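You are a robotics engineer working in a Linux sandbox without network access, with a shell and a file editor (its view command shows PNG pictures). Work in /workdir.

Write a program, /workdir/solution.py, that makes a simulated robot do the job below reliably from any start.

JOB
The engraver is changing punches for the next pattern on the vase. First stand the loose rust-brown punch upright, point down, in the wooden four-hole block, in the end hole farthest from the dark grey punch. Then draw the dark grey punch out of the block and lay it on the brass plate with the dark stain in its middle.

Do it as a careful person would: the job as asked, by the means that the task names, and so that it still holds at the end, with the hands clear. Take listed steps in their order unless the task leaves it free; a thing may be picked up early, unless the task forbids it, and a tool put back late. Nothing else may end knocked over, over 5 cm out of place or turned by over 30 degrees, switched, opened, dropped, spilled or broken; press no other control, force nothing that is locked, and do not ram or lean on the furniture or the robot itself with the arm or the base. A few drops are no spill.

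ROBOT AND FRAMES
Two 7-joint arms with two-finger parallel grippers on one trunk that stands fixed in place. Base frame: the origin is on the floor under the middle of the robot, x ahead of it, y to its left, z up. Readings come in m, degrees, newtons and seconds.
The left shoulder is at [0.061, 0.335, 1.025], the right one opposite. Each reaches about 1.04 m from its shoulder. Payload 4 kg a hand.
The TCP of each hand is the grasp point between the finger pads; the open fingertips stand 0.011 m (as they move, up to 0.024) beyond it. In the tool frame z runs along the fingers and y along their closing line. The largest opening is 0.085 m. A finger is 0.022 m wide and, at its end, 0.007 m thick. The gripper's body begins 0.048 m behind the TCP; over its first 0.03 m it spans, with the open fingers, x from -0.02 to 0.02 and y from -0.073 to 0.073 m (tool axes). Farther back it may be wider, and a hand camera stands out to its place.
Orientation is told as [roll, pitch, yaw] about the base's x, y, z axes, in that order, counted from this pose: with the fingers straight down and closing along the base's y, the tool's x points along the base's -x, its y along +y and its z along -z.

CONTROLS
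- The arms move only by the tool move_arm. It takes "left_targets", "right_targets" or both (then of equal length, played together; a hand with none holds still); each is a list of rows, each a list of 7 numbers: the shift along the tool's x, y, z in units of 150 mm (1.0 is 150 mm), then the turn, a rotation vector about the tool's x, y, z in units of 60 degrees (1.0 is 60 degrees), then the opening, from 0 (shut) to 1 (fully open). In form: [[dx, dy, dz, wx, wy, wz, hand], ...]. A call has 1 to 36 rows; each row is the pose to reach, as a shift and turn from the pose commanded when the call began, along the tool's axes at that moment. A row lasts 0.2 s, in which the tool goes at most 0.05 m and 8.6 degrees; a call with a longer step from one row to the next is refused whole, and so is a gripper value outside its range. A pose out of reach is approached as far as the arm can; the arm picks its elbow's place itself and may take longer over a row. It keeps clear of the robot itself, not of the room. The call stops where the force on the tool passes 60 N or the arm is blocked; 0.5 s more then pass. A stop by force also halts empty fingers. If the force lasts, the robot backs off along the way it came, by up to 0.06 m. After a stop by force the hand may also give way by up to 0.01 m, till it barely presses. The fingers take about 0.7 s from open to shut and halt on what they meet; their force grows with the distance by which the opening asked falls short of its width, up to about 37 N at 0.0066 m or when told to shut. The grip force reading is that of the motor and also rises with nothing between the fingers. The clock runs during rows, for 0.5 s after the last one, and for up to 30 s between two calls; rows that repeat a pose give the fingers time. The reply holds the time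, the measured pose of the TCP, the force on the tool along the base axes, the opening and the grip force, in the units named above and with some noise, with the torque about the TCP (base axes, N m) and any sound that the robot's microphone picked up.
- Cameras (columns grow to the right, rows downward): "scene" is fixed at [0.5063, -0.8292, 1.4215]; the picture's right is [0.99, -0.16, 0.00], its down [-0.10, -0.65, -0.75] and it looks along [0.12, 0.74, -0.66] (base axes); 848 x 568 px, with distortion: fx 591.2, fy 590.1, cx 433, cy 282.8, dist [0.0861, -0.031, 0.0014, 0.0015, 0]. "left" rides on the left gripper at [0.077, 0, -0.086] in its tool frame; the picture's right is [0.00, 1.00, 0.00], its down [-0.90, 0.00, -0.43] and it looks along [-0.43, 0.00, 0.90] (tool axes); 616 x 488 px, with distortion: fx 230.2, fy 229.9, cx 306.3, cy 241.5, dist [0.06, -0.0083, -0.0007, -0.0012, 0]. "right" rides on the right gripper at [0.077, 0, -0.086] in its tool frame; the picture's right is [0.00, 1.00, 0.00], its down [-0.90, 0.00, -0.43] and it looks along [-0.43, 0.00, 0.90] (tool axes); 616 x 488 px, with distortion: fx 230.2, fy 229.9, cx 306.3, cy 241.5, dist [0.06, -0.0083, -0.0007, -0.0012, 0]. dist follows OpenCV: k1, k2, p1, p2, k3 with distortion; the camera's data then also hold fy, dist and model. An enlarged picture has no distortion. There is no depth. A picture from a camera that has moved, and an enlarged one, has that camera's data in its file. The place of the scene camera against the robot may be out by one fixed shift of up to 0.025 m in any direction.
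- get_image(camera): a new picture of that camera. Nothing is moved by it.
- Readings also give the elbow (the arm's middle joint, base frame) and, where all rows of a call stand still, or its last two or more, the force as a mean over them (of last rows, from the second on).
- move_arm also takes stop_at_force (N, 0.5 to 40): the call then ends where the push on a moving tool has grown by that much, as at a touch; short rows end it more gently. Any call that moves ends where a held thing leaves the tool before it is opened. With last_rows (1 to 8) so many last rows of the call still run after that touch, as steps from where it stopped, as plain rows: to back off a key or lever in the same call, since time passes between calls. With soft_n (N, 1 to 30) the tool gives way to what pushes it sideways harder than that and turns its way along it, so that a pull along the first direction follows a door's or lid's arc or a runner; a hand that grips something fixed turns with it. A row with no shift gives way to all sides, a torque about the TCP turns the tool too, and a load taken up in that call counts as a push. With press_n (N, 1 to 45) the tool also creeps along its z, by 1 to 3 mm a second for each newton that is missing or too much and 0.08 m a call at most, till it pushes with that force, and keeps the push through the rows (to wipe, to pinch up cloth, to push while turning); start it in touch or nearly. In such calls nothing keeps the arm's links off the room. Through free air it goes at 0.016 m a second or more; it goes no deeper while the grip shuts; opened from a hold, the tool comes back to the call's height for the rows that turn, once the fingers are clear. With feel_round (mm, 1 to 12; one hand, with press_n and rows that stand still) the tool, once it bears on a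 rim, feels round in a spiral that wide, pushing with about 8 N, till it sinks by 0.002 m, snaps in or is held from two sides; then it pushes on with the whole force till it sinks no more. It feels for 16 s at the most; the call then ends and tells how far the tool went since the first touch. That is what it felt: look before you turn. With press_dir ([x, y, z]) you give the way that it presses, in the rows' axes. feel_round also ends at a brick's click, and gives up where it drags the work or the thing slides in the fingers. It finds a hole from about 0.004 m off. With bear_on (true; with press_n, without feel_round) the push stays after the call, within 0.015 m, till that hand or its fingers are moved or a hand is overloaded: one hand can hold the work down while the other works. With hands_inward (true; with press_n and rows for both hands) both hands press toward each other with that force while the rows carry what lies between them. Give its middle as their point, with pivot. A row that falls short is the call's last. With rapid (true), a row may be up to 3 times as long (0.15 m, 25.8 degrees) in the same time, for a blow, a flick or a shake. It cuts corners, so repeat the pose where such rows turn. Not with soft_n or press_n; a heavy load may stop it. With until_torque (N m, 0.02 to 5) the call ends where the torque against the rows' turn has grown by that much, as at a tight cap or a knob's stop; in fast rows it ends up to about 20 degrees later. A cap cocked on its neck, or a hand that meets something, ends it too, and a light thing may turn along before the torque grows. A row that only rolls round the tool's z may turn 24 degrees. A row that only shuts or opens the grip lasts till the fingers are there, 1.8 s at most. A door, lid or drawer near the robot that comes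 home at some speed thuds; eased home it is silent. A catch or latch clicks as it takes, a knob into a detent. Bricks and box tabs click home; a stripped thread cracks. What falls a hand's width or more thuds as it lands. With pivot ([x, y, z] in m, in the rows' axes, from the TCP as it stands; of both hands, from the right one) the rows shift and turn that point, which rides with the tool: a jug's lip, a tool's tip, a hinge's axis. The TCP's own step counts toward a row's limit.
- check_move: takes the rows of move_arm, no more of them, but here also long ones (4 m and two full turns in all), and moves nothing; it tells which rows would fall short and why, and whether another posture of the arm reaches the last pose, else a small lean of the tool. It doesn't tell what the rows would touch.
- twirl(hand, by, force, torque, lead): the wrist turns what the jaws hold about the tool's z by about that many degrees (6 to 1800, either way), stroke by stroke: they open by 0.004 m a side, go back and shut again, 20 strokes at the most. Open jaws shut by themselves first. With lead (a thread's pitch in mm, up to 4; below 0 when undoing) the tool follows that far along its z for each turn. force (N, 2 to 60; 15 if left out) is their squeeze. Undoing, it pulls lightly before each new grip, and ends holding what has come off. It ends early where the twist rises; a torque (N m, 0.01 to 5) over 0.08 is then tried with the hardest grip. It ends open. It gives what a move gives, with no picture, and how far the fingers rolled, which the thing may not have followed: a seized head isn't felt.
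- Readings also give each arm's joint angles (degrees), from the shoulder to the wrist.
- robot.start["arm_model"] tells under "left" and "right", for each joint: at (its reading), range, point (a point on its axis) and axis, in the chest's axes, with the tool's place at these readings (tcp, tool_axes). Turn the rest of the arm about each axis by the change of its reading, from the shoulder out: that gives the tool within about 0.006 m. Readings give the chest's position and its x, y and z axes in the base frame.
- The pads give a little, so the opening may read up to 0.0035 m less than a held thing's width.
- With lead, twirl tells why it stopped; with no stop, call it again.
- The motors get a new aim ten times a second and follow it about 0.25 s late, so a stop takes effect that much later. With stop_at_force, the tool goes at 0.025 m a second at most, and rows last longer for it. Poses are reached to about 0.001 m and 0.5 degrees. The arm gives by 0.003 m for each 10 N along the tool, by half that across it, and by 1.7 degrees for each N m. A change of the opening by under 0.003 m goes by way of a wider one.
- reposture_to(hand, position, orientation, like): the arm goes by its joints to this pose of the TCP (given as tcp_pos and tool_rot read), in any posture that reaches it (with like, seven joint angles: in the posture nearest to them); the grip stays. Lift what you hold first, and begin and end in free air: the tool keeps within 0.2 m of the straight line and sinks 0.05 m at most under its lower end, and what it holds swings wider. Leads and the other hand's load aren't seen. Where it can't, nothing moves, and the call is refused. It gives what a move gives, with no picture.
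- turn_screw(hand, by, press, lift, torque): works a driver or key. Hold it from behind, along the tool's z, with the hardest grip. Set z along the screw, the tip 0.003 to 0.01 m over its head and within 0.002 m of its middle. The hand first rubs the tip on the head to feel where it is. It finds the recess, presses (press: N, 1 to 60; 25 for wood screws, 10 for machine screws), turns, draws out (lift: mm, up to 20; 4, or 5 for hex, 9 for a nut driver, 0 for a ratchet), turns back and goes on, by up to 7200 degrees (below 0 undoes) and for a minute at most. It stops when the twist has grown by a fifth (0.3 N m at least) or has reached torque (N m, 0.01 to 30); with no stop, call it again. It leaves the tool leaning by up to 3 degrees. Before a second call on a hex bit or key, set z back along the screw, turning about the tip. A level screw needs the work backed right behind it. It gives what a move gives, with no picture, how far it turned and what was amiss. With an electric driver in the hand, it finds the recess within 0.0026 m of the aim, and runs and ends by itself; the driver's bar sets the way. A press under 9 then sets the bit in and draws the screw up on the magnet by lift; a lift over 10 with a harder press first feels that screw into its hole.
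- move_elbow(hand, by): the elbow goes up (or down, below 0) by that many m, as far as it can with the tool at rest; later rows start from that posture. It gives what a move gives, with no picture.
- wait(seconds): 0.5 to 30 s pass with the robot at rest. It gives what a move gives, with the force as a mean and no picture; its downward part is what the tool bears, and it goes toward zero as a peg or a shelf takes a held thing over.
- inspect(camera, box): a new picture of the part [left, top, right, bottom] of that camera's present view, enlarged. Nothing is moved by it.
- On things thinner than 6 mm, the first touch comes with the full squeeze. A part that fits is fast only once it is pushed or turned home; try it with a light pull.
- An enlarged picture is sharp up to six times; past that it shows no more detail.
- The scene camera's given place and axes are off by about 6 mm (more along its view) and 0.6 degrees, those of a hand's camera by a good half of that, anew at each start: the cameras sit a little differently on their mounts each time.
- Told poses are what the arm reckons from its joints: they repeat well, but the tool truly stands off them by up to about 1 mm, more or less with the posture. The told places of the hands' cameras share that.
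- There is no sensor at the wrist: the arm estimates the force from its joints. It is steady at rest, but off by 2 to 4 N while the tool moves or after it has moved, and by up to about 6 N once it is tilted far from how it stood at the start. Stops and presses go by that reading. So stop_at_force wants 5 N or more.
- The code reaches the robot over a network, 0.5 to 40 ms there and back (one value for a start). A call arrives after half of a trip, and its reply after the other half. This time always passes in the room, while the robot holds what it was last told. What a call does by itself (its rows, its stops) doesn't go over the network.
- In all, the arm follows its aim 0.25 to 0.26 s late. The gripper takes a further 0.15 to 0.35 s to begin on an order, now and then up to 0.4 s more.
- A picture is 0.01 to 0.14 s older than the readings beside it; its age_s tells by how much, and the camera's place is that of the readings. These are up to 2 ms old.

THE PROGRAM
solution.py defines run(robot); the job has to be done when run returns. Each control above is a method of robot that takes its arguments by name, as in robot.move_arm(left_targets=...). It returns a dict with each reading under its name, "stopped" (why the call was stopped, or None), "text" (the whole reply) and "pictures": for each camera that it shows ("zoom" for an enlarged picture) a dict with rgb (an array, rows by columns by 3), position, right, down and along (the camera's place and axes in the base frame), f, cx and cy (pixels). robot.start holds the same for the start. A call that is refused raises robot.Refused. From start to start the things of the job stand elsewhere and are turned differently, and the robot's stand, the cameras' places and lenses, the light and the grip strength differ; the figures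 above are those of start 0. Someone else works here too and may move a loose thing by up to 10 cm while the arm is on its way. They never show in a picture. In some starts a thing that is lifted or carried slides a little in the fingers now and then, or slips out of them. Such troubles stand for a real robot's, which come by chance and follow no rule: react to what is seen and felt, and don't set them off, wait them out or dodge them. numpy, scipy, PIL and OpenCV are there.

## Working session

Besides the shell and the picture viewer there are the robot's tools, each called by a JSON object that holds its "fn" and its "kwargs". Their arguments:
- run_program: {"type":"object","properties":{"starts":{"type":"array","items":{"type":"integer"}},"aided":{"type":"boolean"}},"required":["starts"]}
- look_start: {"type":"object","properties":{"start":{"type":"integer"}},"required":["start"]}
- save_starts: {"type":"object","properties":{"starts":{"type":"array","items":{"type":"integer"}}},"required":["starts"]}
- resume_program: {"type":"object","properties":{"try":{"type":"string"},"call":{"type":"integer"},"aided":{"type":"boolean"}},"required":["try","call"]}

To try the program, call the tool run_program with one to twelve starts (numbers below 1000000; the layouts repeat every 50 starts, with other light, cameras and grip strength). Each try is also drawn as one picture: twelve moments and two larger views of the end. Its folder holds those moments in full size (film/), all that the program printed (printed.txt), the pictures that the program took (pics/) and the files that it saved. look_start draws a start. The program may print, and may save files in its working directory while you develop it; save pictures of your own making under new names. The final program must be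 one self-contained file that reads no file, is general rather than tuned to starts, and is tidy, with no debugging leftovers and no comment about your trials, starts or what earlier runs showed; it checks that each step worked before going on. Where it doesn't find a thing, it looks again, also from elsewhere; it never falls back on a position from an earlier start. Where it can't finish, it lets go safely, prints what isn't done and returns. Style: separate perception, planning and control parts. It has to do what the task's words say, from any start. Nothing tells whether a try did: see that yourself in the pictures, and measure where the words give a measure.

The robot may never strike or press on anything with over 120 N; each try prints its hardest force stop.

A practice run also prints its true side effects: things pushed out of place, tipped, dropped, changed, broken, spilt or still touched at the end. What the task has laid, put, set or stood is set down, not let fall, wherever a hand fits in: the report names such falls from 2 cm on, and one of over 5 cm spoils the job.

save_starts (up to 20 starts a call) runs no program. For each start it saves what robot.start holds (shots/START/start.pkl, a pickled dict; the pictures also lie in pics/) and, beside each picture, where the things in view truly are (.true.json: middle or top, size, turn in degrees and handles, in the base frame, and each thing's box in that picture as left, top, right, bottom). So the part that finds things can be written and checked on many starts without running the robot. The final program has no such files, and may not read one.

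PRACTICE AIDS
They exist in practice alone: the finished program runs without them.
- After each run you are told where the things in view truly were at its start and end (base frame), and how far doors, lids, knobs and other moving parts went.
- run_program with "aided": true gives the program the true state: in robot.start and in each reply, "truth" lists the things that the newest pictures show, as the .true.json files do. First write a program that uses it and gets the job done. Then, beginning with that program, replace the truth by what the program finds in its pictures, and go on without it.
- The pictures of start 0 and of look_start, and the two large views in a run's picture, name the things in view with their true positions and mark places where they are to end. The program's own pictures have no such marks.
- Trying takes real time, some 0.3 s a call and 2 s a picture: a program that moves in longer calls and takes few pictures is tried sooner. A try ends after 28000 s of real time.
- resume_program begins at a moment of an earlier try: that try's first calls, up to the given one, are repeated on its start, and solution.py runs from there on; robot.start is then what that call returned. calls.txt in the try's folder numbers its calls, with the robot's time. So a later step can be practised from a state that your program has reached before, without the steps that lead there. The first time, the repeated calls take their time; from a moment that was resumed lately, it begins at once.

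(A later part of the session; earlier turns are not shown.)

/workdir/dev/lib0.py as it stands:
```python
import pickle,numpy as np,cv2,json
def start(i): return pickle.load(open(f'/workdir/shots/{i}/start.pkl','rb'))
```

View /workdir/dev/m0.png

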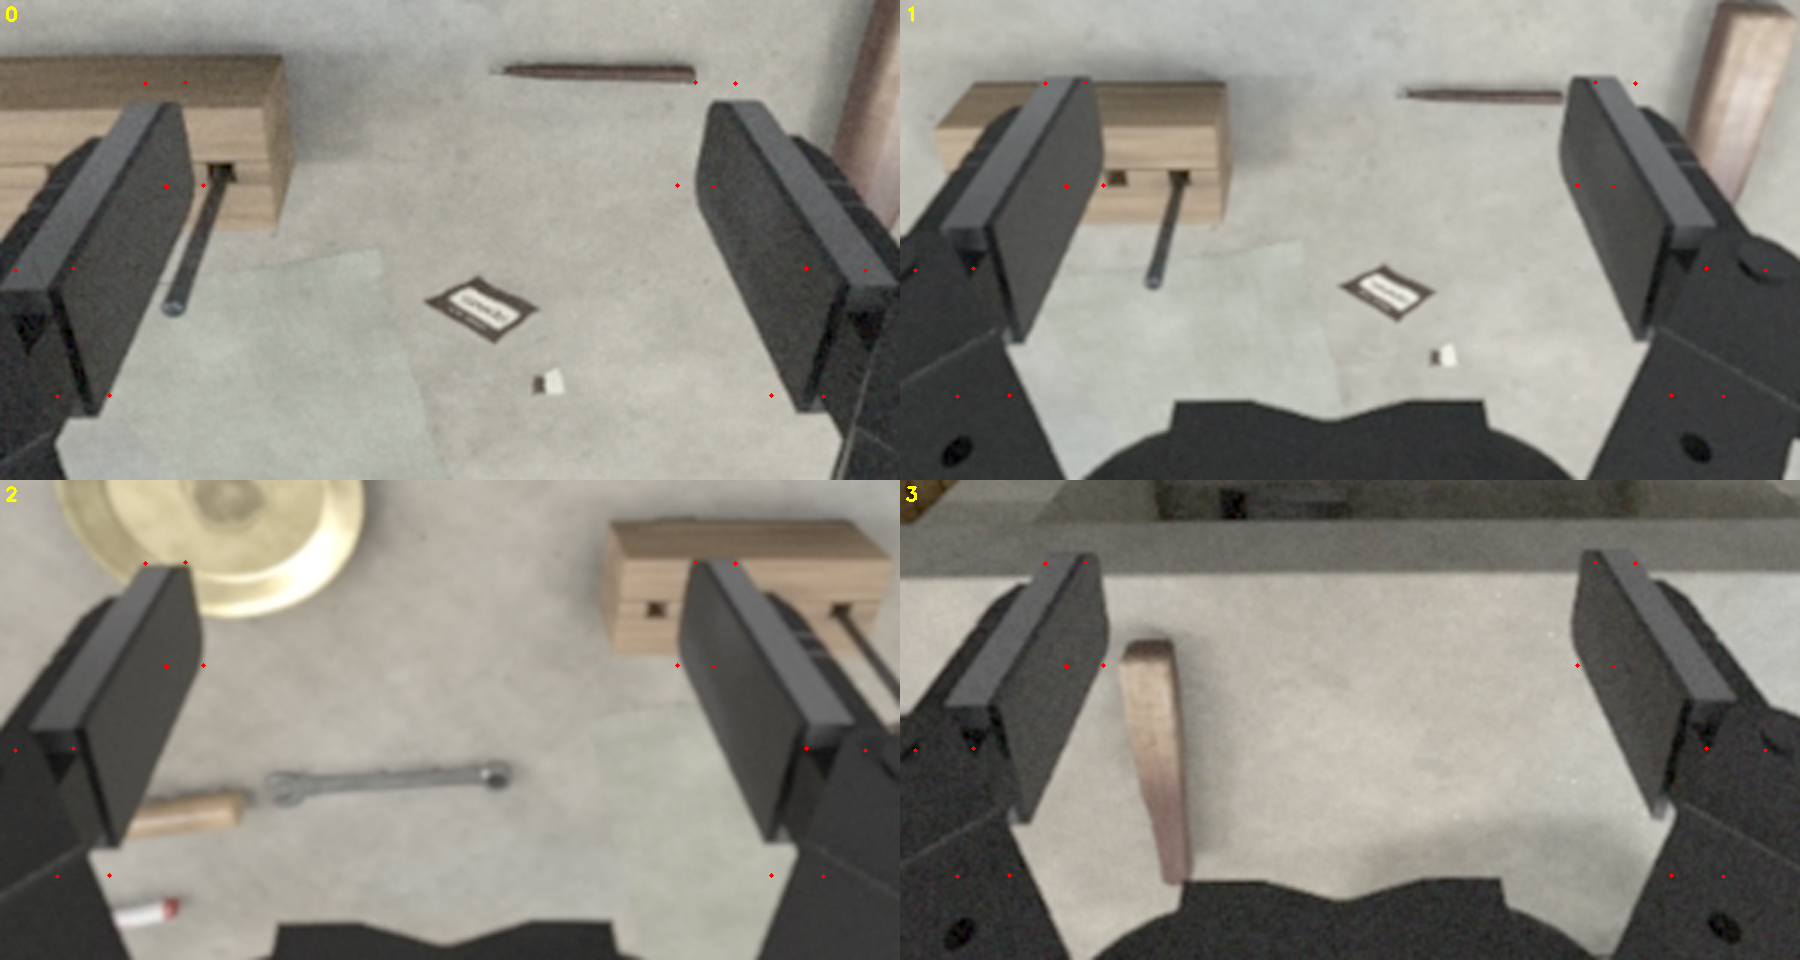

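```bash
cd /workdir; cat > solution.py <<'E'
import numpy as np, pickle, time, json
from scipy.spatial.transform import Rotation as Rot
R0=np.diag([-1.,1,-1])
UP=np.array([0,0,1.])
def unit(v): v=np.asarray(v,float); return v/np.linalg.norm(v)
def att(e): return Rot.from_euler('xyz',e,degrees=True).as_matrix()@R0
class Bot:
    def __init__(s,robot):
        s.r=robot; s.last=robot.start; s.grip={'left':1.,'right':1.}; s.truth={}; s.yaw={'left':0,'right':0}; s.log=[]
        s.note(robot.start)
    def note(s,rep):
        if 'left_tcp_pos' in rep: s.last=rep
        for t in rep.get('truth') or []:
            o=s.truth.get(t['name'])
            if o and 'centre' in t and t['name'] in ('engraving punch','dot punch','punch block','tarnished brass plate','wooden beater') and np.linalg.norm(np.subtract(o['centre'],t['centre']))>0.0015: print('   MOVED',s.last['t'],t['name'],t['centre'],t.get('yaw'),t.get('tilt'))
            s.truth[t['name']]=t
        return rep
    def pic(s,cam,tag,box=None):
        rep=s.note(s.r.get_image(camera=cam) if box is None else s.r.inspect(camera=cam,box=box))
        s.log.append(dict(tag=tag,cam=cam,pic=list(rep['pictures'].values())[0],truth=dict(s.truth),last={k:v for k,v in s.last.items() if k not in('pictures','truth')}))
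        pickle.dump(s.log,open('log.pkl','wb'))
    def pose(s,h):
        e=np.array(s.last[h+'_tool_rot'],float); e[2]+=360*round((s.yaw[h]-e[2])/360)
        return np.array(s.last[h+'_tcp_pos']), e
    def rows(s,h,p,e,step,turn):
        p0,e0=s.pose(h); Ra=att(e0)
        d=np.asarray(p)-p0; de=np.asarray(e)-e0
        n=int(max(1,np.ceil(np.linalg.norm(d)/step),np.ceil(np.linalg.norm(de)/turn)))
        out=[];prev=np.zeros(3)
        for k in range(1,n+1):
            w=Rot.from_matrix(Ra.T@att(e0+de*k/n)).as_rotvec()
            out.append([float(x) for x in [*(Ra.T@d*k/n/0.15),*(np.degrees(w)/60),s.grip[h]]])
        return out
    def go(s,h,p,e=None,grip=None,step=0.035,turn=7,hold=0,**kw):
        p0,e0=s.pose(h)
        if e is None: e=e0
        e=np.array(e,float)
        if np.linalg.norm(e-e0)>140:
            s.go(h,(p0+p)/2,(e0+e)/2,grip)
        if grip is not None: s.grip[h]=grip
        rows=s.rows(h,p,e,step,turn); rows+= [rows[-1]]*hold
        rep=s.note(s.r.move_arm(**{h+'_targets':rows},**kw)); s.yaw[h]=e[2]
        p1,e1=s.pose(h)
        print(h,'t',rep['t'],'err',np.round((p1-p)*1000,1),np.round(e1-e,1),'stop',(rep['stopped'] or '')[:70],'F',rep[h+'_ft_force'],'w',rep[h+'_grip_width'],'q',rep[h+'_joint angles'],[l for l in rep['text'].split('\n') if not l.startswith(('left_','right_','t:','chest','left joints','right joints','stopped in'))])
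        return rep
def run(robot):
    b=Bot(robot); T=lambda n:np.array(b.truth[n].get('centre',b.truth[n].get('top')))
    E='engraving punch';D='dot punch';P='tarnished brass plate';H='punch block hole'
    c=T(H)+[0,0.06,0]
    b.go('right',[T(P)[0]-0.03,T(P)[1]-0.03,1.0],[0,-15,0]); b.pic('right','survey')
    b.go('left',[c[0]-0.03,c[1]+0.12,1.0],[0,-15,0]); b.pic('left','survey'); b.pic('left','block',[100,40,330,222])
    b.go('right',[0.5,-0.45,1.0],[0,0,0])
    c=T(E); yaw=b.truth[E]['yaw']
    t=np.array([np.cos(np.radians(yaw)),np.sin(np.radians(yaw)),0])
    e=np.array([0,35,yaw+180]); R=att(e)
    corner=np.array([-0.011,0,0.024])
    g=c-t*0.025; g[2]=0.72
    p=g-R@corner
    print(robot.check_move(left_targets=b.rows('left',p,e,1,200))['text'])
    b.go('left',p+UP*0.10-t*0.05,e,grip=1)
    b.pic('left','pre'); b.pic('left','prez',[176,90,436,296])
    c=T(E); yaw=b.truth[E]['yaw']
    t=np.array([np.cos(np.radians(yaw)),np.sin(np.radians(yaw)),0]);g=c-t*0.025; g[2]=0.72; p=g-R@corner
    b.go('left',p+UP*0.02,e,grip=0.35)
    b.pic('left','low')
    b.go('left',p-UP*0.01,e,step=0.004,stop_at_force=6)
    p1,_=b.pose('left')
    b.go('left',p1+UP*0.0015,e)
    b.go('left',p1+UP*0.0015,e,grip=0,hold=3)
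    b.go('left',p1+UP*0.12,e,step=0.02)
    b.pic('left','held',[186,140,426,380])
    tip=R.T@(c+t*0.0575-(p1+UP*0.0015))
    e2=np.array([0,-55,-10]); R2=att(e2)
    top=T(H); top[2]=0.772
    b.go('left',top+UP*0.10-R2@tip,e2)
    b.pic('left','high')
    top=T(H); top[2]=0.772
    b.go('left',top+UP*0.02-R2@tip,e2)
    b.pic('left','hover'); b.pic('left','hoverz',[186,90,426,380])
    b.go('left',top-UP*0.045-R2@tip,e2,step=0.004,stop_at_force=6)
    b.pic('left','in')
    p1,_=b.pose('left')
    b.go('left',p1,e2,grip=0.4,hold=2)
    b.go('left',p1-R2[:,2]*0.1,e2)
    b.pic('left','after')
    b.go('left',[0.5,0.35,1.0],[0,0,20])
    e2=np.array([0,-55,10]); R2=att(e2)
    g=T(D)+UP*0.03
    p=g-R2@(corner+np.array([0.007*0.574,0,-0.007*0.819]))
    b.go('right',p-R2[:,2]*0.07+UP*0.06,e2,grip=1)
    b.pic('right','dpre')
    b.go('right',p-R2[:,2]*0.05,e2,grip=1)
    b.pic('right','dnear');b.pic('right','dnearz',[176,130,436,336])
    b.go('right',p,e2,grip=0.4)
    b.go('right',p,e2,grip=0,hold=3)
    b.go('right',p+UP*0.10,e2,step=0.01)
    b.pic('right','dheld',[186,140,426,380])
    e3=np.array([0,35,-135]); R3=att(e3); t=np.array([1,1,0])/2**.5
    g=T(P)-t*0.03; g[2]=0.722
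    p=g-R3@corner
    b.go('right',p+UP*0.2,e3)
    b.pic('right','dover')
    g=T(P)-t*0.03; g[2]=0.722
    p=g-R3@corner
    b.go('right',p+UP*0.03,e3)
    b.pic('right','dlow')
    b.go('right',p-UP*0.01,e3,step=0.004,stop_at_force=6)
    p1,_=b.pose('right'); print('touch',p1-p)
    b.go('right',p1+UP*0.001,e3,grip=0.3,hold=2)
    b.go('right',p1+UP*0.15-t*0.08,e3,grip=0.3)
    b.pic('right','dend')
E
```

```text
(no output)
```

{"fn": "run_program", "kwargs": {"starts": [1,2,3,4,5,9], "aided": true}}

```text
start 1: the program ran to its end; ended at 59 s after 46 calls; force stops 0; side effects: none; picture: runs/003_start1/film.png
truly, at the start (base frame, m): engraving punch middle [0.671, 0.257, 0.724], turned -91.0 degrees; punch block hole top [0.7, -0.06, 0.732], turned -90.0 degrees; dot punch middle [0.704, 0.06, 0.789], turned -90.0 degrees; tarnished brass plate middle [0.724, -0.265, 0.73], turned 88.0 degrees; punch block middle [0.7, 0.0, 0.746], turned -90.0 degrees
truly, at the end (base frame, m): engraving punch middle [0.694, -0.057, 0.788], turned 178.0 degrees; punch block hole top [0.7, -0.06, 0.732], turned -90.0 degrees; dot punch middle [0.724, -0.264, 0.728], turned 135.0 degrees; tarnished brass plate middle [0.724, -0.265, 0.73], turned 88.0 degrees; spanner middle [0.92, -0.25, 0.725], turned -85.0 degrees; wooden beater middle [0.72, 0.42, 0.736], turned 0.0 degrees; punch block middle [0.7, 0.0, 0.746], turned -90.0 degrees
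 [ 0.5 -0.4 -0.2] stop  F [0.4, -1.3, 2.8] w 0.0096 q [46.1, 54.8, 5.0, 94.8, 124.7, 30.3, 27.5] []
   MOVED 29.6 engraving punch [0.694, -0.057, 0.788] 178.0 13
left t 29.6 err [-1.1  0.6 -5.1] [ 0.   0.5 -0.3] stop  F [0.8, -2.9, -3.7] w 0.0345 q [45.4, 54.9, 4.4, 94.9, 125.6, 29.5, 27.2] []
left t 30.7 err [-0.7  0.4  0.1] [-0.2  0.   0.5] stop  F [1.1, -2.6, -2.7] w 0.0345 q [51.2, 43.1, 3.5, 108.7, 119.9, 34.3, 28.2] []
left t 34.2 err [ 1.6 -1.2  0.3] [-0.2 -0.1 -0.3] stop  F [0.9, -1.3, -0.8] w 0.0345 q [-27.3, 24.6, -36.3, 89.1, 14.9, 71.0, 149.0] []
right t 37.8 err [-0.5  0.8  0.2] [ 0.2  0.2 -0.4] stop  F [0.0, -0.8, 0.6] w 0.0852 q [37.2, 40.6, -13.6, 101.9, 109.0, 38.1, 50.2] []
right t 39.0 err [ 0.3 -0.4 -0.4] [ 0.1 -0.2  0.2] stop  F [0.5, 0.2, 1.2] w 0.0852 q [35.8, 50.1, -13.8, 100.9, 122.0, 41.4, 38.5] []
right t 40.5 err [-0.8 -0.2 -0.7] [-0.3 -0.1  0.2] stop  F [0.8, 0.2, -0.9] w 0.0345 q [34.8, 55.7, -12.4, 93.4, 122.6, 38.9, 40.4] []
right t 41.9 err [0.6 0.1 0.5] [-0.3 -0.1  0.2] stop  F [0.5, 0.5, -0.7] w 0.0096 q [34.8, 55.6, -12.3, 93.2, 122.4, 38.7, 40.7] []
   MOVED 44.4 dot punch [0.703, 0.06, 0.889] -76.0 4
right t 44.4 err [ 0.5 -0.1  0.4] [-0.1  0.4  0.1] stop  F [0.3, -2.3, -0.4] w 0.0096 q [35.6, 44.5, -10.8, 91.7, 103.8, 32.4, 59.7] []
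   MOVED 47.7 dot punch [0.687, -0.105, 0.898] -150.0 49
right t 47.7 err [-0.2  0.4 -0.5] [ 0.4  0.3 -0. ] stop  F [0.7, 1.0, -0.6] w 0.0096 q [15.1, 57.9, -28.4, 37.9, 33.3, 88.2, 85.1] []
   MOVED 51.5 dot punch [0.725, -0.265, 0.929] 135.0 93
right t 51.5 err [ 1.1  0.4 -1. ] [ 0.3 -0.4  0.2] stop  F [0.3, -0.7, -0.8] w 0.0096 q [-31.2, 43.1, -39.4, 82.8, -0.6, 37.6, 51.3] []
   MOVED 53.1 dot punch [0.724, -0.264, 0.761] 135.0 93
right t 53.1 err [0.1 1.  0.7] [0.  0.  0.1] stop  F [0.7, -0.5, -0.5] w 0.0096 q [-30.2, 58.9, -36.5, 90.1, 3.2, 17.3, 56.8] []
   MOVED 55.8 dot punch [0.724, -0.265, 0.732] 135.0 93
right t 55.8 err [ 0.1  0.3 12.5] [-0.1  0.   0. ] stop stopped in row 11 (right hand): the force on the tool changed by as mu F [0.2, -1.3, -0.8] w 0.0096 q [-30.1, 62.2, -36.1, 89.8, 4.1, 14.9, 57.7] []
touch [7.56107210e-05 2.75610721e-04 2.53101014e-03]
   MOVED 57.7 dot punch [0.724, -0.264, 0.728] 135.0 89
right t 57.7 err [ 0.4 -1.1 -0.2] [-0.1  0.   0. ] stop  F [1.1, -1.5, -2.2] w 0.0255 q [-30.2, 62.1, -36.2, 89.8, 4.2, 15.1, 57.8] []
right t 59.4 err [-1.4  0.1 -0.2] [-0.1  0.   0. ] stop  F [0.4, -1.0, -0.2] w 0.0255 q [-44.7, 44.8, -45.4, 95.6, 1.1, 29.9, 58.4] []

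start 2: the program ran to its end; ended at 57 s after 46 calls; force stops 0; side effects: none; picture: runs/003_start2/film.png
truly, at the start (base frame, m): engraving punch middle [0.671, 0.257, 0.724], turned -91.0 degrees; punch block hole top [0.7, -0.06, 0.732], turned -90.0 degrees; dot punch middle [0.704, 0.06, 0.789], turned -90.0 degrees; tarnished brass plate middle [0.678, -0.33, 0.73], turned 54.0 degrees; punch block middle [0.7, 0.0, 0.746], turned -90.0 degrees; wooden beater middle [0.72, 0.42, 0.736], turned 0.0 degrees; empty sachet middle [0.862, 0.203, 0.721], its own corners [[0.862, 0.241, 0.722], [0.855, 0.16, 0.721], [0.899, 0.211, 0.72], [0.899, 0.211, 0.72]], 100% lying open
truly, at the end (base frame, m): engraving punch middle [0.696, -0.06, 0.789], turned 171.0 degrees; punch block hole top [0.7, -0.06, 0.732], turned -90.0 degrees; dot punch middle [0.679, -0.33, 0.728], turned 135.0 degrees; tarnished brass plate middle [0.678, -0.33, 0.73], turned 54.0 degrees; wooden beater middle [0.72, 0.42, 0.736], turned 0.0 degrees; spanner middle [0.92, -0.25, 0.725], turned -85.0 degrees; punch block middle [0.7, 0.0, 0.746], turned -90.0 degrees
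4 -0.5  3.8] [-0.2 -0.6  0. ] stop  F [-0.2, 0.1, 2.9] w 0.0096 q [39.7, 55.2, -5.1, 94.8, 124.8, 36.0, 33.1] []
   MOVED 27.5 engraving punch [0.696, -0.06, 0.789] 171.0 6
left t 27.5 err [-1.6  0.  -3.7] [0.  0.5 0.4] stop  F [1.2, -1.2, -0.7] w 0.0335 q [40.1, 55.3, -4.7, 94.2, 122.4, 35.0, 34.8] []
left t 28.8 err [ 0.3  0.6 -0.2] [-0.1  0.1  0. ] stop  F [1.5, -1.4, 0.2] w 0.0335 q [43.9, 43.6, -6.8, 108.3, 119.2, 39.6, 33.4] []
left t 32.3 err [-0.9  0.5 -0.1] [-0.4 -0.4 -0.2] stop  F [-0.8, -1.5, 0.6] w 0.0335 q [-31.9, 25.7, -43.1, 89.7, 18.0, 71.3, 146.3] []
right t 36.2 err [-1.   0.8 -1.1] [-0.1  0.   0.1] stop  F [3.0, 1.9, -2.1] w 0.0853 q [35.9, 41.0, -15.7, 102.1, 109.9, 39.5, 50.4] []
right t 38.1 err [-0.3 -0.9  1.5] [-0.1 -0.1  0. ] stop  F [1.6, 1.6, -0.4] w 0.0853 q [35.0, 50.1, -15.4, 100.8, 120.9, 42.4, 40.0] []
right t 39.6 err [-0.3 -0.4 -0.9] [ 0.2  0.3 -0.3] stop  F [1.9, 2.5, -0.9] w 0.0341 q [33.7, 55.9, -14.1, 93.1, 122.1, 39.3, 41.8] []
right t 40.9 err [0.4 0.8 0.2] [-0.1 -0.1  0. ] stop  F [1.4, 3.0, -1.6] w 0.0096 q [33.9, 56.0, -14.0, 93.0, 122.4, 39.7, 41.6] []
   MOVED 43.4 dot punch [0.703, 0.06, 0.889] -80.0 5
right t 43.4 err [-0.  -0.4 -0.3] [-0.1 -0.1  0.5] stop  F [1.7, 2.2, -3.2] w 0.0096 q [34.2, 44.7, -12.8, 92.3, 106.2, 33.6, 58.5] []
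   MOVED 46.8 dot punch [0.663, -0.139, 0.898] -152.0 50
right t 46.8 err [-0.8  0.  -0.7] [-0.   0.2  0. ] stop  F [-0.3, 0.1, -0.9] w 0.0096 q [11.4, 51.8, -26.4, 50.9, 30.7, 81.9, 84.5] []
   MOVED 50.0 dot punch [0.677, -0.33, 0.93] 135.0 95
right t 50.0 err [-1.1  0.5  0.6] [ 0.2 -0.1 -0.1] stop  F [0.1, 0.5, -1.4] w 0.0096 q [-40.2, 38.5, -36.9, 90.1, -11.6, 38.4, 66.4] []
   MOVED 51.5 dot punch [0.678, -0.33, 0.76] 135.0 95
right t 51.5 err [ 0.3  0.1 -0.2] [-0.3  0.2 -0.1] stop  F [0.0, -0.2, -0.9] w 0.0096 q [-39.9, 57.0, -36.3, 96.4, -8.1, 17.6, 74.4] []
   MOVED 54.0 dot punch [0.679, -0.33, 0.73] 135.0 91
right t 54.0 err [ 0.8 -0.1 12.1] [0.5 0.  0.3] stop stopped in row 9 (right hand): the force on the tool changed by as muc F [0.9, 1.8, -0.2] w 0.0096 q [-39.3, 60.1, -35.7, 96.6, -7.0, 14.3, 75.2] []
touch [ 0.00077561 -0.00012439  0.00213101]
   MOVED 55.1 dot punch [0.679, -0.33, 0.728] 135.0 89
right t 55.1 err [-0.1 -0.1 -0.2] [-0.4  0.2 -0.2] stop  F [-0.5, 1.5, -1.5] w 0.0257 q [-39.7, 60.3, -36.0, 96.0, -7.1, 15.4, 75.2] []
right t 57.4 err [ 0.4  1.  -0.6] [-0.1 -0.3  0. ] stop  F [-0.2, 2.0, -1.5] w 0.0257 q [-53.2, 42.0, -42.6, 99.1, -8.8, 33.2, 74.1] []

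start 3: the program ran to its end; ended at 57 s after 46 calls; force stops 0; side effects: none; picture: runs/003_start3/film.png
truly, at the start (base frame, m): engraving punch middle [0.721, 0.257, 0.724], turned -91.0 degrees; punch block hole top [0.75, -0.06, 0.732], turned -90.0 degrees; dot punch middle [0.754, 0.06, 0.789], turned -90.0 degrees; tarnished brass plate middle [0.69, -0.379, 0.73], turned -23.0 degrees; punch block middle [0.75, 0.0, 0.746], turned -90.0 degrees
truly, at the end (base frame, m): engraving punch middle [0.744, -0.062, 0.788], turned 174.0 degrees; punch block hole top [0.75, -0.06, 0.732], turned -90.0 degrees; dot punch middle [0.689, -0.379, 0.728], turned 135.0 degrees; tarnished brass plate middle [0.69, -0.379, 0.73], turned -23.0 degrees; wooden beater middle [0.77, 0.42, 0.736], turned 0.0 degrees
ngraving punch [0.751, -0.06, 0.789] 170.0 4
left t 27.0 err [-0.5 -0.5  4.4] [ 0.1 -0.5  0. ] stop  F [0.8, -0.2, 2.5] w 0.0092 q [71.0, 73.2, 61.5, 88.1, 51.6, -17.3, 67.5] []
   MOVED 28.6 engraving punch [0.744, -0.062, 0.788] 174.0 13
left t 28.6 err [ 0.   0.3 -4.9] [ 0.   0.3 -0.4] stop  F [1.0, -1.3, -1.9] w 0.0343 q [70.4, 73.0, 60.7, 87.9, 52.5, -17.6, 67.6] []
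left t 29.7 err [-0.5 -0.3  0.3] [0.  0.3 0. ] stop  F [1.1, 0.1, -2.7] w 0.0343 q [81.5, 63.5, 65.3, 103.0, 52.6, -18.5, 71.2] []
left t 33.2 err [-2.2 -1.5  0.2] [-0.5 -0.3 -0.1] stop  F [1.5, -0.8, -1.4] w 0.0343 q [-15.1, 20.8, -17.1, 90.5, 6.0, 69.1, 157.1] []
right t 37.3 err [-0.7  0.6  0.9] [ 0.3  0.  -0.2] stop  F [-1.7, 1.7, 0.3] w 0.0852 q [26.6, 45.7, -25.0, 94.3, 109.7, 40.9, 60.0] []
right t 38.5 err [1.  0.1 0.2] [ 0.3 -0.1 -0.3] stop  F [-2.7, 0.7, 0.5] w 0.0852 q [26.3, 54.9, -24.3, 92.4, 120.4, 43.1, 51.0] []
right t 40.0 err [-0.3 -0.7 -0.9] [-0.8  0.3  0.4] stop  F [-1.5, 0.3, 0.9] w 0.0343 q [26.4, 60.4, -22.3, 84.0, 119.4, 39.8, 55.0] []
right t 41.3 err [ 0.3 -0.   0. ] [0.3 0.  0. ] stop  F [-3.3, 0.8, 0.4] w 0.0096 q [26.0, 60.3, -22.6, 84.4, 121.0, 39.5, 53.6] []
   MOVED 43.9 dot punch [0.753, 0.06, 0.89] -79.0 5
right t 43.9 err [-0.2 -0.5  0.8] [ 0.4  0.  -0.1] stop  F [-1.9, 1.1, -0.9] w 0.0096 q [25.4, 50.1, -23.7, 83.5, 104.5, 36.5, 70.0] []
   MOVED 47.2 dot punch [0.694, -0.163, 0.899] -152.0 49
right t 47.2 err [-1.   0.6 -0.2] [ 0.2 -0.4 -0.2] stop  F [-1.0, 0.7, -2.1] w 0.0096 q [7.4, 56.3, -35.1, 44.1, 39.1, 86.0, 85.4] []
   MOVED 50.3 dot punch [0.689, -0.378, 0.928] 135.0 92
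right t 50.3 err [-0.3  0.7  0.8] [0.2 0.  0. ] stop  F [-3.9, 0.1, -0.1] w 0.0096 q [-48.8, 45.6, -48.4, 83.5, 3.3, 43.3, 59.1] []
   MOVED 51.9 dot punch [0.689, -0.379, 0.758] 135.0 92
right t 51.9 err [-0.2 -0.7 -0.5] [-0.2  0.1 -0.1] stop  F [-2.1, 0.4, 0.4] w 0.0096 q [-46.7, 61.4, -42.7, 90.1, 8.3, 24.2, 64.6] []
   MOVED 54.3 dot punch [0.689, -0.379, 0.729] 135.0 90
right t 54.3 err [-1.   0.2 11.8] [-0.3  0.  -0.2] stop stopped in row 9 (right hand): the force on the tool changed by as muc F [-2.2, 0.5, 2.3] w 0.0096 q [-46.1, 64.3, -41.7, 90.1, 9.2, 21.8, 65.4] []
touch [-0.00102439  0.00017561  0.00183101]
right t 55.5 err [ 0.4 -0.1  0.4] [ 0.3 -0.2  0.1] stop  F [-0.8, 0.4, 0.9] w 0.0256 q [-45.8, 63.9, -41.4, 90.4, 9.3, 21.4, 65.2] []
right t 57.0 err [ 0.2  0.1 -0.6] [0.  0.  0.2] stop  F [-0.8, 1.3, 0.7] w 0.0256 q [-60.3, 48.9, -51.1, 92.0, 5.0, 39.1, 67.1] []

start 4: the program ran to its end; ended at 55 s after 46 calls; force stops 0; side effects: none; picture: runs/003_start4/film.png
truly, at the start (base frame, m): engraving punch middle [0.671, 0.207, 0.724], turned -91.0 degrees; punch block hole top [0.7, -0.11, 0.732], turned -90.0 degrees; dot punch middle [0.704, 0.01, 0.789], turned -90.0 degrees; tarnished brass plate middle [0.631, -0.407, 0.73], turned 167.0 degrees; punch block middle [0.7, -0.05, 0.746], turned -90.0 degrees
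truly, at the end (base frame, m): engraving punch middle [0.68, -0.129, 0.776], turned 78.0 degrees; punch block hole top [0.7, -0.11, 0.732], turned -90.0 degrees; dot punch middle [0.63, -0.407, 0.728], turned 135.0 degrees; tarnished brass plate middle [0.631, -0.407, 0.73], turned 167.0 degrees; wooden beater middle [0.72, 0.37, 0.736], turned 0.0 degrees; spanner middle [0.92, -0.3, 0.725], turned -85.0 degrees
d): the force on the tool changed by as much F [-0.5, -0.6, 2.7] w 0.0091 q [54.5, 53.6, 13.2, 87.4, 103.7, 22.7, 43.6] []
   MOVED 25.7 engraving punch [0.68, -0.129, 0.779] 75.0 87
left t 25.7 err [-0.1  0.  -0.1] [ 0.  -0.2  0. ] stop  F [-0.2, 0.0, 1.9] w 0.0343 q [54.5, 53.6, 13.2, 87.4, 103.6, 22.7, 43.7] []
   MOVED 27.0 engraving punch [0.68, -0.129, 0.776] 78.0 89
left t 27.0 err [0.3 0.2 0.5] [ 0.   0.3 -0.1] stop  F [-0.7, -1.2, 0.2] w 0.0343 q [60.4, 41.7, 12.1, 100.1, 99.1, 27.3, 46.4] []
left t 30.4 err [ 0.1 -0.5  0.8] [-0.2  0.1  0. ] stop  F [0.0, -0.3, 0.7] w 0.0343 q [-16.4, 21.7, -19.3, 89.5, 7.2, 70.1, 155.9] []
right t 34.5 err [ 0.6 -1.1 -0.9] [-0.1  0.1  0.1] stop  F [0.0, -0.2, -0.5] w 0.0853 q [15.9, 43.7, -38.5, 108.4, 118.3, 50.5, 53.6] []
right t 36.4 err [-0.7  0.9  1. ] [-0.1  0.1  0.1] stop  F [-0.8, -3.4, 0.6] w 0.0853 q [16.9, 53.6, -36.5, 106.9, 128.1, 54.6, 46.7] []
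right t 38.0 err [ 1.1 -0.2  0.1] [-0.2  0.   0.1] stop  F [1.1, 0.4, 1.3] w 0.0343 q [16.8, 58.9, -34.1, 99.4, 130.6, 51.4, 48.5] []
right t 39.3 err [-1.   0.8 -0.6] [ 0.6 -0.2 -0.6] stop  F [0.4, -0.3, 2.0] w 0.0096 q [16.6, 59.1, -34.3, 99.9, 131.5, 51.9, 47.4] []
   MOVED 42.0 dot punch [0.705, 0.009, 0.89] -80.0 5
right t 42.0 err [0.1 0.3 0.1] [-0.4  0.2  0.2] stop  F [-2.2, -1.1, -0.7] w 0.0096 q [15.8, 47.0, -35.8, 98.1, 115.4, 45.2, 61.7] []
   MOVED 45.2 dot punch [0.642, -0.203, 0.898] -152.0 50
right t 45.2 err [ 1.2  0.2 -0.4] [0.2 0.1 0.3] stop  F [0.5, 0.4, 0.4] w 0.0096 q [-2.9, 49.7, -43.9, 63.4, 42.6, 80.0, 79.6] []
   MOVED 48.3 dot punch [0.629, -0.41, 0.929] 135.0 94
right t 48.3 err [-0.7 -1.5  0.2] [ 0.1 -0.2  0.1] stop  F [0.7, 0.8, 2.0] w 0.0096 q [-60.2, 43.7, -54.6, 92.0, 4.8, 42.3, 61.8] []
   MOVED 49.9 dot punch [0.631, -0.407, 0.758] 135.0 95
right t 49.9 err [ 1.3  0.7 -0.5] [ 0.2  0.3 -0.2] stop  F [0.2, 0.7, 0.8] w 0.0096 q [-55.7, 60.0, -45.6, 99.4, 11.5, 20.8, 66.1] []
   MOVED 52.3 dot punch [0.63, -0.407, 0.729] 135.0 89
right t 52.3 err [ 0.3  0.9 12.9] [-0.2 -0.2  0. ] stop stopped in row 9 (right hand): the force on the tool changed by as muc F [-2.2, 2.8, 1.1] w 0.0096 q [-54.7, 62.8, -44.1, 98.8, 12.7, 19.3, 66.9] []
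touch [0.00027561 0.00087561 0.00293101]
right t 53.5 err [-0.4  0.   0.1] [0.1 0.3 0.2] stop  F [-2.2, 0.6, 1.0] w 0.0255 q [-55.1, 62.9, -44.5, 99.2, 12.7, 18.9, 67.2] []
right t 55.1 err [0.3 0.3 0.7] [ 0.1 -0.3  0. ] stop  F [0.4, -0.7, 0.4] w 0.0255 q [-71.0, 47.7, -56.3, 98.7, 7.5, 39.1, 69.1] []

start 5: the program ran to its end; ended at 56 s after 46 calls; force stops 0; side effects: none; picture: runs/003_start5/film.png
truly, at the start (base frame, m): engraving punch middle [0.671, 0.207, 0.724], turned -91.0 degrees; punch block hole top [0.7, -0.11, 0.732], turned -90.0 degrees; dot punch middle [0.704, 0.01, 0.789], turned -90.0 degrees; tarnished brass plate middle [0.622, -0.43, 0.73], turned -101.0 degrees; punch block middle [0.7, -0.05, 0.746], turned -90.0 degrees
truly, at the end (base frame, m): engraving punch middle [0.696, -0.11, 0.789], turned 172.0 degrees; punch block hole top [0.7, -0.11, 0.732], turned -90.0 degrees; dot punch middle [0.621, -0.43, 0.728], turned 134.0 degrees; tarnished brass plate middle [0.622, -0.43, 0.73], turned -101.0 degrees; wooden beater middle [0.72, 0.37, 0.736], turned 0.0 degrees
 tool changed by as muc F [2.2, -1.7, 2.1] w 0.0092 q [59.2, 58.8, 21.2, 87.3, 110.5, 19.0, 30.2] []
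   MOVED 27.7 engraving punch [0.696, -0.11, 0.789] 172.0 6
left t 27.7 err [-0.9  0.1 -0.3] [-0.3  0.2  0.1] stop  F [2.8, -0.9, 0.5] w 0.0343 q [58.7, 58.4, 20.6, 87.7, 112.0, 18.9, 29.4] []
left t 28.8 err [-0.  -0.  -0.2] [ 0.6  0.1 -0.4] stop  F [1.4, -0.7, 1.9] w 0.0343 q [66.0, 47.2, 20.6, 101.1, 107.7, 23.5, 32.2] []
left t 32.4 err [-0.3  0.2 -1.1] [-0.3 -0.2  0.1] stop  F [-0.1, -1.2, -0.3] w 0.0343 q [-19.4, 22.1, -23.5, 90.0, 9.0, 69.6, 154.2] []
right t 36.0 err [ 0.4  0.1 -0.4] [ 0.1  0.1 -0.1] stop  F [-1.5, -3.7, -1.4] w 0.0852 q [20.4, 41.4, -31.2, 108.5, 117.9, 46.1, 50.5] []
right t 37.1 err [ 0.1 -0.1 -0.1] [0.1 0.  0. ] stop  F [-0.6, -3.0, -0.6] w 0.0852 q [20.8, 51.4, -29.5, 107.2, 128.8, 50.3, 42.0] []
right t 38.6 err [-0.3 -0.4 -0.1] [0.  0.  0.1] stop  F [-0.4, -3.3, -0.9] w 0.0343 q [20.0, 57.0, -28.4, 100.0, 131.0, 48.1, 44.1] []
right t 39.9 err [ 0.2 -0.   0.6] [ 0.1 -0.1  0. ] stop  F [0.0, -3.4, 0.4] w 0.0096 q [20.0, 57.0, -28.4, 99.8, 130.9, 47.9, 44.2] []
   MOVED 42.5 dot punch [0.703, 0.01, 0.889] -84.0 4
right t 42.5 err [-0.2  0.4  0.2] [-0.1  0.  -0.3] stop  F [-0.6, -2.7, -2.2] w 0.0096 q [20.5, 44.8, -27.9, 98.4, 114.7, 40.8, 57.9] []
   MOVED 45.6 dot punch [0.637, -0.213, 0.899] -155.0 49
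right t 45.6 err [ 0.9 -0.3  0.8] [-0.   0.   0.2] stop  F [0.1, -0.3, -1.2] w 0.0096 q [-2.3, 47.1, -38.4, 65.4, 38.2, 77.4, 81.9] []
   MOVED 48.7 dot punch [0.621, -0.429, 0.93] 135.0 94
right t 48.7 err [-1.7  0.5 -0.3] [ 0.   0.1 -0.4] stop  F [-0.6, -2.2, -0.9] w 0.0096 q [-60.6, 41.6, -49.1, 92.1, -3.2, 43.3, 70.3] []
   MOVED 50.3 dot punch [0.623, -0.429, 0.759] 136.0 94
right t 50.3 err [ 0.7  0.2 -1.3] [0.4 0.  0.5] stop  F [-0.1, -2.3, -1.3] w 0.0096 q [-56.8, 58.8, -42.7, 98.4, 3.1, 23.2, 76.5] []
   MOVED 52.8 dot punch [0.623, -0.431, 0.731] 135.0 92
right t 52.8 err [ 0.5 -0.8 11.8] [-0.3  0.   0.1] stop stopped in row 10 (right hand): the force on the tool changed by as mu F [-1.4, -2.5, 0.6] w 0.0096 q [-56.4, 62.2, -41.7, 97.8, 4.0, 21.5, 77.3] []
touch [ 0.00047561 -0.00082439  0.00183101]
   MOVED 53.9 dot punch [0.621, -0.43, 0.728] 134.0 89
right t 53.9 err [-0.5 -0.6  0.3] [-0.2  0.  -0.4] stop  F [0.0, -2.6, 0.9] w 0.0256 q [-56.5, 61.9, -41.6, 98.2, 3.8, 21.0, 77.0] []
right t 55.6 err [-0.   1.7  0.4] [ 0.3 -0.1 -0.1] stop  F [-0.1, -1.3, -1.5] w 0.0256 q [-71.3, 46.1, -51.0, 97.6, 0.1, 40.9, 78.0] []

start 9: the program crashed; ended at 11 s after 13 calls; force stops 0; side effects: none; picture: runs/003_start9/film.png
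truly, at the start (base frame, m): engraving punch middle [0.771, 0.307, 0.724], turned -91.0 degrees; punch block hole top [0.8, -0.01, 0.732], turned -90.0 degrees; dot punch middle [0.804, 0.11, 0.789], turned -90.0 degrees; tarnished brass plate middle [0.774, -0.397, 0.73], turned -1.0 degrees
truly, at the end (base frame, m): engraving punch middle [0.771, 0.307, 0.724], turned -91.0 degrees; punch block hole top [0.8, -0.01, 0.732], turned -90.0 degrees; dot punch middle [0.804, 0.11, 0.789], turned -90.0 degrees; tarnished brass plate middle [0.774, -0.397, 0.73], turned -1.0 degrees; punch block middle [0.8, 0.05, 0.746], turned -90.0 degrees; empty sachet middle [0.962, 0.253, 0.721], its own corners [[0.962, 0.291, 0.722], [0.955, 0.21, 0.721], [0.999, 0.261, 0.72], [0.999, 0.261, 0.72]], 100% lying open; wooden beater middle [0.82, 0.47, 0.736], turned 0.0 degrees; torn sachet corner middle [1.038, 0.3, 0.721], its own corners [[1.023, 0.308, 0.721], [1.032, 0.289, 0.72], [1.051, 0.289, 0.721], [1.047, 0.313, 0.721]], 100% lying open
right t 2.6 err [-0.1  0.8 -1.1] [0.1 0.1 0.2] stop  F [1.0, -0.6, 1.4] w 0.0851 q [-28.1, 55.8, -61.5, 47.6, 50.0, 80.5, 167.5] []
left t 7.3 err [-0.3 -1.   0.3] [0.1 0.  0. ] stop  F [0.2, -0.5, 0.4] w 0.0851 q [30.8, 62.0, 78.0, 34.8, -65.3, 91.3, -175.5] []
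right t 9.4 err [-0.8  1.7  0.3] [ 0.2 -0.4 -0.3] stop  F [-0.8, -0.8, 1.2] w 0.0851 q [-54.7, 38.9, -70.3, 86.1, 36.7, 80.5, 162.3] []
left hand would fall short: row 1 (row 1: joint 7 at its end (1 is at the shoulder); short by 0.3 m and 98.0 degrees; no clear posture reaches the last pose from here; it does with the tool turned by [0.0, -12.0, 9.0] degrees about the base axes)
left t 10.3 err [  -2.4 -214.6  151.9] [ -0.2 -49.5 -88. ] stop  F [0.4, -1.6, 0.1] w 0.0851 q [30.8, 64.8, 87.9, 34.2, -75.0, 95.1, -175.4] ['left hand out of reach, approached as far as the arm can: row 1 (row 1: joint 7 at its end (1 is at the shoulder); short by 0.016 m and 6.0 degrees)']
left t 11.4 err [  -2.6 -163.7  230. ] [ -0.2 -49.3 -87.5] stop  F [-0.4, -1.3, -1.6] w 0.0295 q [30.8, 68.5, 101.7, 34.6, -88.2, 99.9, -175.2] ['left hand out of reach, approached as far as the arm can: row 1 (row 1: joint 7 at its end (1 is at the shoulder); short by 0.017 m and 6.0 degrees)']
Traceback (most recent call last):
  File "solution.py", line 66, in run
    b.go('left',p-UP*0.01,e,step=0.004,stop_at_force=6)
    ~~~~^^^^^^^^^^^^^^^^^^^^^^^^^^^^^^^^^^^^^^^^^^^^^^^
  File "solution.py", line 42, in go
    rep=s.note(s.r.move_arm(**{h+'_targets':rows},**kw)); s.yaw[h]=e[2]
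               ~~~~~~~~~~~~^^^^^^^^^^^^^^^^^^^^^^^^^^^^
Refused: the rows must be a list of 1 to 36 entries
```

```bash
cd /workdir; for i in 4 1 3; do echo == $i; grep -E '^left|engraving' runs/003_start$i/printed.txt | sed -n '2,17p' | cut -c1-190; done; python3 -c "
import sys;sys.path.insert(0,'dev')
from lib0 import *
for i in range(20):
    s=start(i); print(i,s['left_joint angles'],s['right_joint angles'])
"
```

```text
== 4
left t 9.2 err [-0.8 -0.2  0.2] [0.4 0.1 0.5] stop  F [-0.6, 1.4, 0.0] w 0.0853 q [-24.9, 61.2, -30.1, 60.8, -9.3, 67.9, 102.4] []
left t 10.4 err [ 0.8  1.1 -0.4] [-0.2 -0.1 -0.3] stop  F [-0.7, -0.2, -2.6] w 0.0299 q [-20.9, 67.2, -29.8, 64.5, -8.6, 57.1, 103.4] []
left t 12.6 err [0.3 0.4 9.6] [-0.1 -0.1 -0.3] stop stopped in row 8 (left hand): the force on the tool changed by as much F [0.2, 0.5, 0.3] w 0.0299 q [-20.9, 69.0, -29.7, 64.6, -8.3, 55.5,
left t 13.3 err [-0.5 -0.5 -0.2] [-0.1 -0.1  0.2] stop  F [1.5, 0.6, -0.9] w 0.0299 q [-21.0, 68.7, -29.7, 65.2, -8.5, 54.9, 103.8] []
left t 14.7 err [ 0.9 -0.2  0.5] [-0.2 -0.1  0.2] stop  F [1.1, 0.6, 0.4] w 0.0091 q [-20.9, 68.8, -29.7, 64.9, -8.5, 55.1, 103.8] []
   MOVED 16.4 engraving punch [0.67, 0.208, 0.842] -69.0 90
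left t 16.4 err [-0.4  0.6 -0.6] [0.3 0.  0.1] stop  F [-0.1, 1.3, -2.9] w 0.0091 q [-21.3, 58.9, -31.2, 62.4, -9.4, 66.1, 98.2] []
   MOVED 21.0 engraving punch [0.703, -0.111, 0.932] 170.0 6
left t 21.0 err [-1.5  0.6  0.8] [-0.5  0.1  0.3] stop  F [-1.3, 1.1, -1.4] w 0.0091 q [51.1, 43.1, 7.7, 84.9, 79.5, 25.1, 74.8] []
   MOVED 22.2 engraving punch [0.703, -0.111, 0.853] 170.0 5
left t 22.2 err [-0.1 -0.   1.1] [ 0.  -0.2  0. ] stop  F [0.4, -1.5, 0.2] w 0.0091 q [54.9, 51.2, 13.8, 87.3, 98.0, 21.9, 50.0] []
   MOVED 24.5 engraving punch [0.703, -0.111, 0.829] 170.0 4
left t 24.5 err [ 0.7 -0.  43. ] [ 0.  -0.2  0. ] stop stopped in row 9 (left hand): the force on the tool changed by as much F [-0.5, -0.6, 2.7] w 0.0091 q [54.5, 53.6, 13.2, 87.4, 103.7, 2
   MOVED 25.7 engraving punch [0.68, -0.129, 0.779] 75.0 87
left t 25.7 err [-0.1  0.  -0.1] [ 0.  -0.2  0. ] stop  F [-0.2, 0.0, 1.9] w 0.0343 q [54.5, 53.6, 13.2, 87.4, 103.6, 22.7, 43.7] []
   MOVED 27.0 engraving punch [0.68, -0.129, 0.776] 78.0 89
== 1
left t 10.1 err [ 1.  -0.8 -0.5] [ 0.   0.1 -0.1] stop  F [1.2, -1.6, -2.1] w 0.0852 q [-27.1, 62.4, -26.8, 56.3, -10.9, 73.1, 107.2] []
left t 11.8 err [ 0.1  0.6 -0.3] [-0.4  0.  -0.4] stop  F [0.7, -0.6, 0.9] w 0.0297 q [-24.0, 67.3, -27.0, 62.6, -10.8, 60.8, 108.4] []
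left t 14.0 err [ 0.7 -0.1  9.5] [0.  0.  0.2] stop stopped in row 8 (left hand): the force on the tool changed by as much F [0.0, -2.9, -0.9] w 0.0297 q [-23.8, 69.4, -26.8, 62.0, -10.6, 59
left t 14.7 err [-0.8 -0.3 -0.3] [0.  0.  0.2] stop  F [1.7, -1.9, -2.1] w 0.0297 q [-23.9, 69.1, -26.9, 62.4, -10.6, 59.6, 108.7] []
left t 16.1 err [0.1 0.8 0.2] [ 0.   0.  -0.3] stop  F [0.4, -1.4, 0.1] w 0.0096 q [-23.8, 69.3, -26.9, 61.7, -10.4, 60.3, 108.9] []
   MOVED 18.0 engraving punch [0.671, 0.256, 0.842] -53.0 89
left t 18.0 err [-0.4 -0.2 -0.4] [0.1 0.  0. ] stop  F [1.3, -2.3, -2.2] w 0.0096 q [-24.0, 59.4, -28.2, 60.0, -11.2, 70.0, 102.9] []
   MOVED 22.8 engraving punch [0.701, -0.061, 0.93] 170.0 1
left t 22.8 err [1.2 0.2 1.1] [-0.2  0.   0.2] stop  F [1.0, -0.4, -3.1] w 0.0096 q [51.9, 40.2, 14.7, 92.5, 89.5, 18.5, 64.0] []
   MOVED 23.9 engraving punch [0.7, -0.061, 0.848] 170.0 1
left t 23.9 err [ 0.4 -0.3 -0.9] [-0.3 -0.1  0.3] stop  F [0.7, -1.0, -4.0] w 0.0096 q [48.8, 48.1, 9.5, 95.0, 115.5, 23.9, 36.5] []
   MOVED 27.9 engraving punch [0.701, -0.06, 0.789] 171.0 1
left t 27.9 err [1.1 0.4 5.8] [ 0.5 -0.4 -0.2] stop  F [0.4, -1.3, 2.8] w 0.0096 q [46.1, 54.8, 5.0, 94.8, 124.7, 30.3, 27.5] []
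   MOVED 29.6 engraving punch [0.694, -0.057, 0.788] 178.0 13
left t 29.6 err [-1.1  0.6 -5.1] [ 0.   0.5 -0.3] stop  F [0.8, -2.9, -3.7] w 0.0345 q [45.4, 54.9, 4.4, 94.9, 125.6, 29.5, 27.2] []
left t 30.7 err [-0.7  0.4  0.1] [-0.2  0.   0.5] stop  F [1.1, -2.6, -2.7] w 0.0345 q [51.2, 43.1, 3.5, 108.7, 119.9, 34.3, 28.2] []
== 3
left t 9.1 err [0.6 0.5 0.2] [-0.1  0.1  0. ] stop  F [1.4, -0.4, -0.6] w 0.0852 q [-23.4, 70.2, -29.4, 37.9, -6.9, 82.3, 103.0] []
left t 10.8 err [ 0.5 -0.1 -0.2] [ 0.2 -0.3  0.2] stop  F [0.8, 0.6, -2.0] w 0.0295 q [-20.4, 74.1, -29.0, 44.9, -6.5, 70.6, 103.4] []
left t 13.1 err [-0.   0.5  9.7] [0.  0.1 0. ] stop stopped in row 8 (left hand): the force on the tool changed by as much F [1.5, 0.1, -0.4] w 0.0295 q [-20.7, 75.9, -29.1, 45.0, -6.5, 69.1
left t 13.8 err [ 0.2 -0.4 -0.5] [-0.1  0.1  0. ] stop  F [1.2, -0.7, -0.8] w 0.0295 q [-20.7, 75.8, -29.2, 45.1, -6.5, 69.1, 104.6] []
left t 15.1 err [ 0.1  0.4 -0.1] [-0.1  0.1 -0.5] stop  F [1.6, 0.2, -0.8] w 0.0092 q [-20.6, 76.1, -29.2, 44.4, -6.4, 69.8, 104.9] []
   MOVED 16.9 engraving punch [0.72, 0.257, 0.841] -90.0 86
left t 16.9 err [-0.9 -1.   0.1] [ 0.  -0.4  0.2] stop  F [-0.3, -1.5, -1.6] w 0.0092 q [-20.3, 66.4, -29.9, 43.1, -7.3, 78.4, 98.8] []
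   MOVED 21.5 engraving punch [0.751, -0.06, 0.931] 170.0 4
left t 21.5 err [-0.3 -0.5  1.6] [-0.3  0.1  0.3] stop  F [-0.2, -0.1, -3.1] w 0.0092 q [49.6, 44.1, 18.0, 84.3, 73.3, 14.0, 81.1] []
   MOVED 23.0 engraving punch [0.753, -0.059, 0.85] 170.0 4
left t 23.0 err [ 1.8  1.1 -0. ] [ 0.  -0.1  0. ] stop  F [0.6, 1.0, -2.2] w 0.0092 q [67.9, 62.1, 54.4, 87.6, 65.8, -10.8, 64.5] []
   MOVED 27.0 engraving punch [0.751, -0.06, 0.789] 170.0 4
left t 27.0 err [-0.5 -0.5  4.4] [ 0.1 -0.5  0. ] stop  F [0.8, -0.2, 2.5] w 0.0092 q [71.0, 73.2, 61.5, 88.1, 51.6, -17.3, 67.5] []
   MOVED 28.6 engraving punch [0.744, -0.062, 0.788] 174.0 13
left t 28.6 err [ 0.   0.3 -4.9] [ 0.   0.3 -0.4] stop  F [1.0, -1.3, -1.9] w 0.0343 q [70.4, 73.0, 60.7, 87.9, 52.5, -17.6, 67.6] []
left t 29.7 err [-0.5 -0.3  0.3] [0.  0.3 0. ] stop  F [1.1, 0.1, -2.7] w 0.0343 q [81.5, 63.5, 65.3, 103.0, 52.6, -18.5, 71.2] []
0 [6.1, 34.7, -30.8, 77.6, 17.8, 72.5, 142.2] [-43.9, 39.4, -86.5, 93.2, 39.5, 85.3, 134.6]
1 [-1.3, 17.2, -34.7, 88.1, 9.9, 77.8, 145.6] [-15.7, 30.6, -48.9, 86.8, 23.6, 73.2, 143.8]
2 [-10.6, 32.9, -45.7, 86.2, 24.3, 71.1, 141.6] [-18.3, 31.4, -54.7, 84.2, 25.8, 77.7, 142.1]
3 [4.1, 28.5, -26.9, 76.1, 12.7, 78.3, 149.2] [-19.7, 29.3, -49.1, 91.3, 23.2, 70.0, 146.1]
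4 [-1.5, 18.4, -36.7, 87.4, 11.1, 77.9, 143.8] [-33.6, 33.9, -75.5, 83.7, 32.8, 87.2, 139.1]
5 [11.7, 23.6, -29.5, 80.5, 11.5, 78.9, 138.5] [-22.4, 35.0, -59.7, 90.0, 31.2, 73.1, 137.9]
6 [-36.4, 6.0, 6.9, 99.3, -0.7, 74.7, -136.5] [-24.0, 27.2, -53.6, 88.1, 22.3, 76.0, 148.0]
7 [-9.9, 25.9, -38.6, 82.5, 16.3, 77.2, 150.6] [-33.1, 39.5, -61.7, 83.3, 35.0, 77.9, 149.6]
8 [-8.5, 27.1, -39.0, 81.2, 17.1, 77.7, 148.9] [1.7, 21.8, -39.6, 80.7, 13.7, 82.5, 138.9]
9 [-40.3, 24.3, 5.6, 82.7, -2.4, 73.3, -133.9] [-30.2, 32.3, -71.5, 80.8, 30.5, 88.1, 140.7]
10 [-14.6, 22.9, -37.5, 88.4, 14.3, 73.6, 155.4] [-31.8, 41.2, -65.6, 86.2, 38.0, 77.2, 143.1]
11 [-11.1, 33.8, -48.0, 85.4, 25.7, 72.2, 140.1] [-35.3, 38.0, -79.0, 88.7, 37.3, 84.2, 134.8]
12 [-3.9, 34.7, -42.7, 80.7, 23.7, 73.7, 139.7] [-32.1, 33.9, -74.3, 83.1, 32.5, 87.1, 139.0]
13 [-25.6, 21.6, -66.4, 88.9, 19.9, 82.6, 138.1] [0.8, 20.6, -38.4, 83.2, 12.8, 80.6, 140.6]
14 [6.4, 30.0, -27.6, 72.3, 13.6, 80.7, 147.3] [-37.9, 39.8, -81.6, 91.9, 39.7, 83.1, 133.1]
15 [-17.4, 40.9, -46.6, 75.7, 29.3, 75.6, 150.8] [-32.9, 31.0, -60.9, 87.2, 27.7, 77.9, 150.0]
16 [-17.3, 24.7, -46.8, 79.7, 17.9, 83.3, 151.0] [-10.2, 33.5, -46.4, 85.3, 24.9, 71.7, 140.7]
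17 [-27.9, 29.0, -59.7, 89.2, 25.6, 76.6, 145.4] [-7.5, 30.7, -45.3, 75.7, 21.5, 82.2, 143.4]
18 [-19.4, 32.2, -46.6, 87.5, 24.2, 70.8, 149.2] [-23.9, 31.3, -64.0, 79.3, 28.0, 86.1, 141.6]
19 [-2.5, 17.2, -36.7, 86.3, 10.4, 79.8, 145.1] [-34.4, 39.4, -62.8, 83.8, 35.2, 78.2, 149.9]
```

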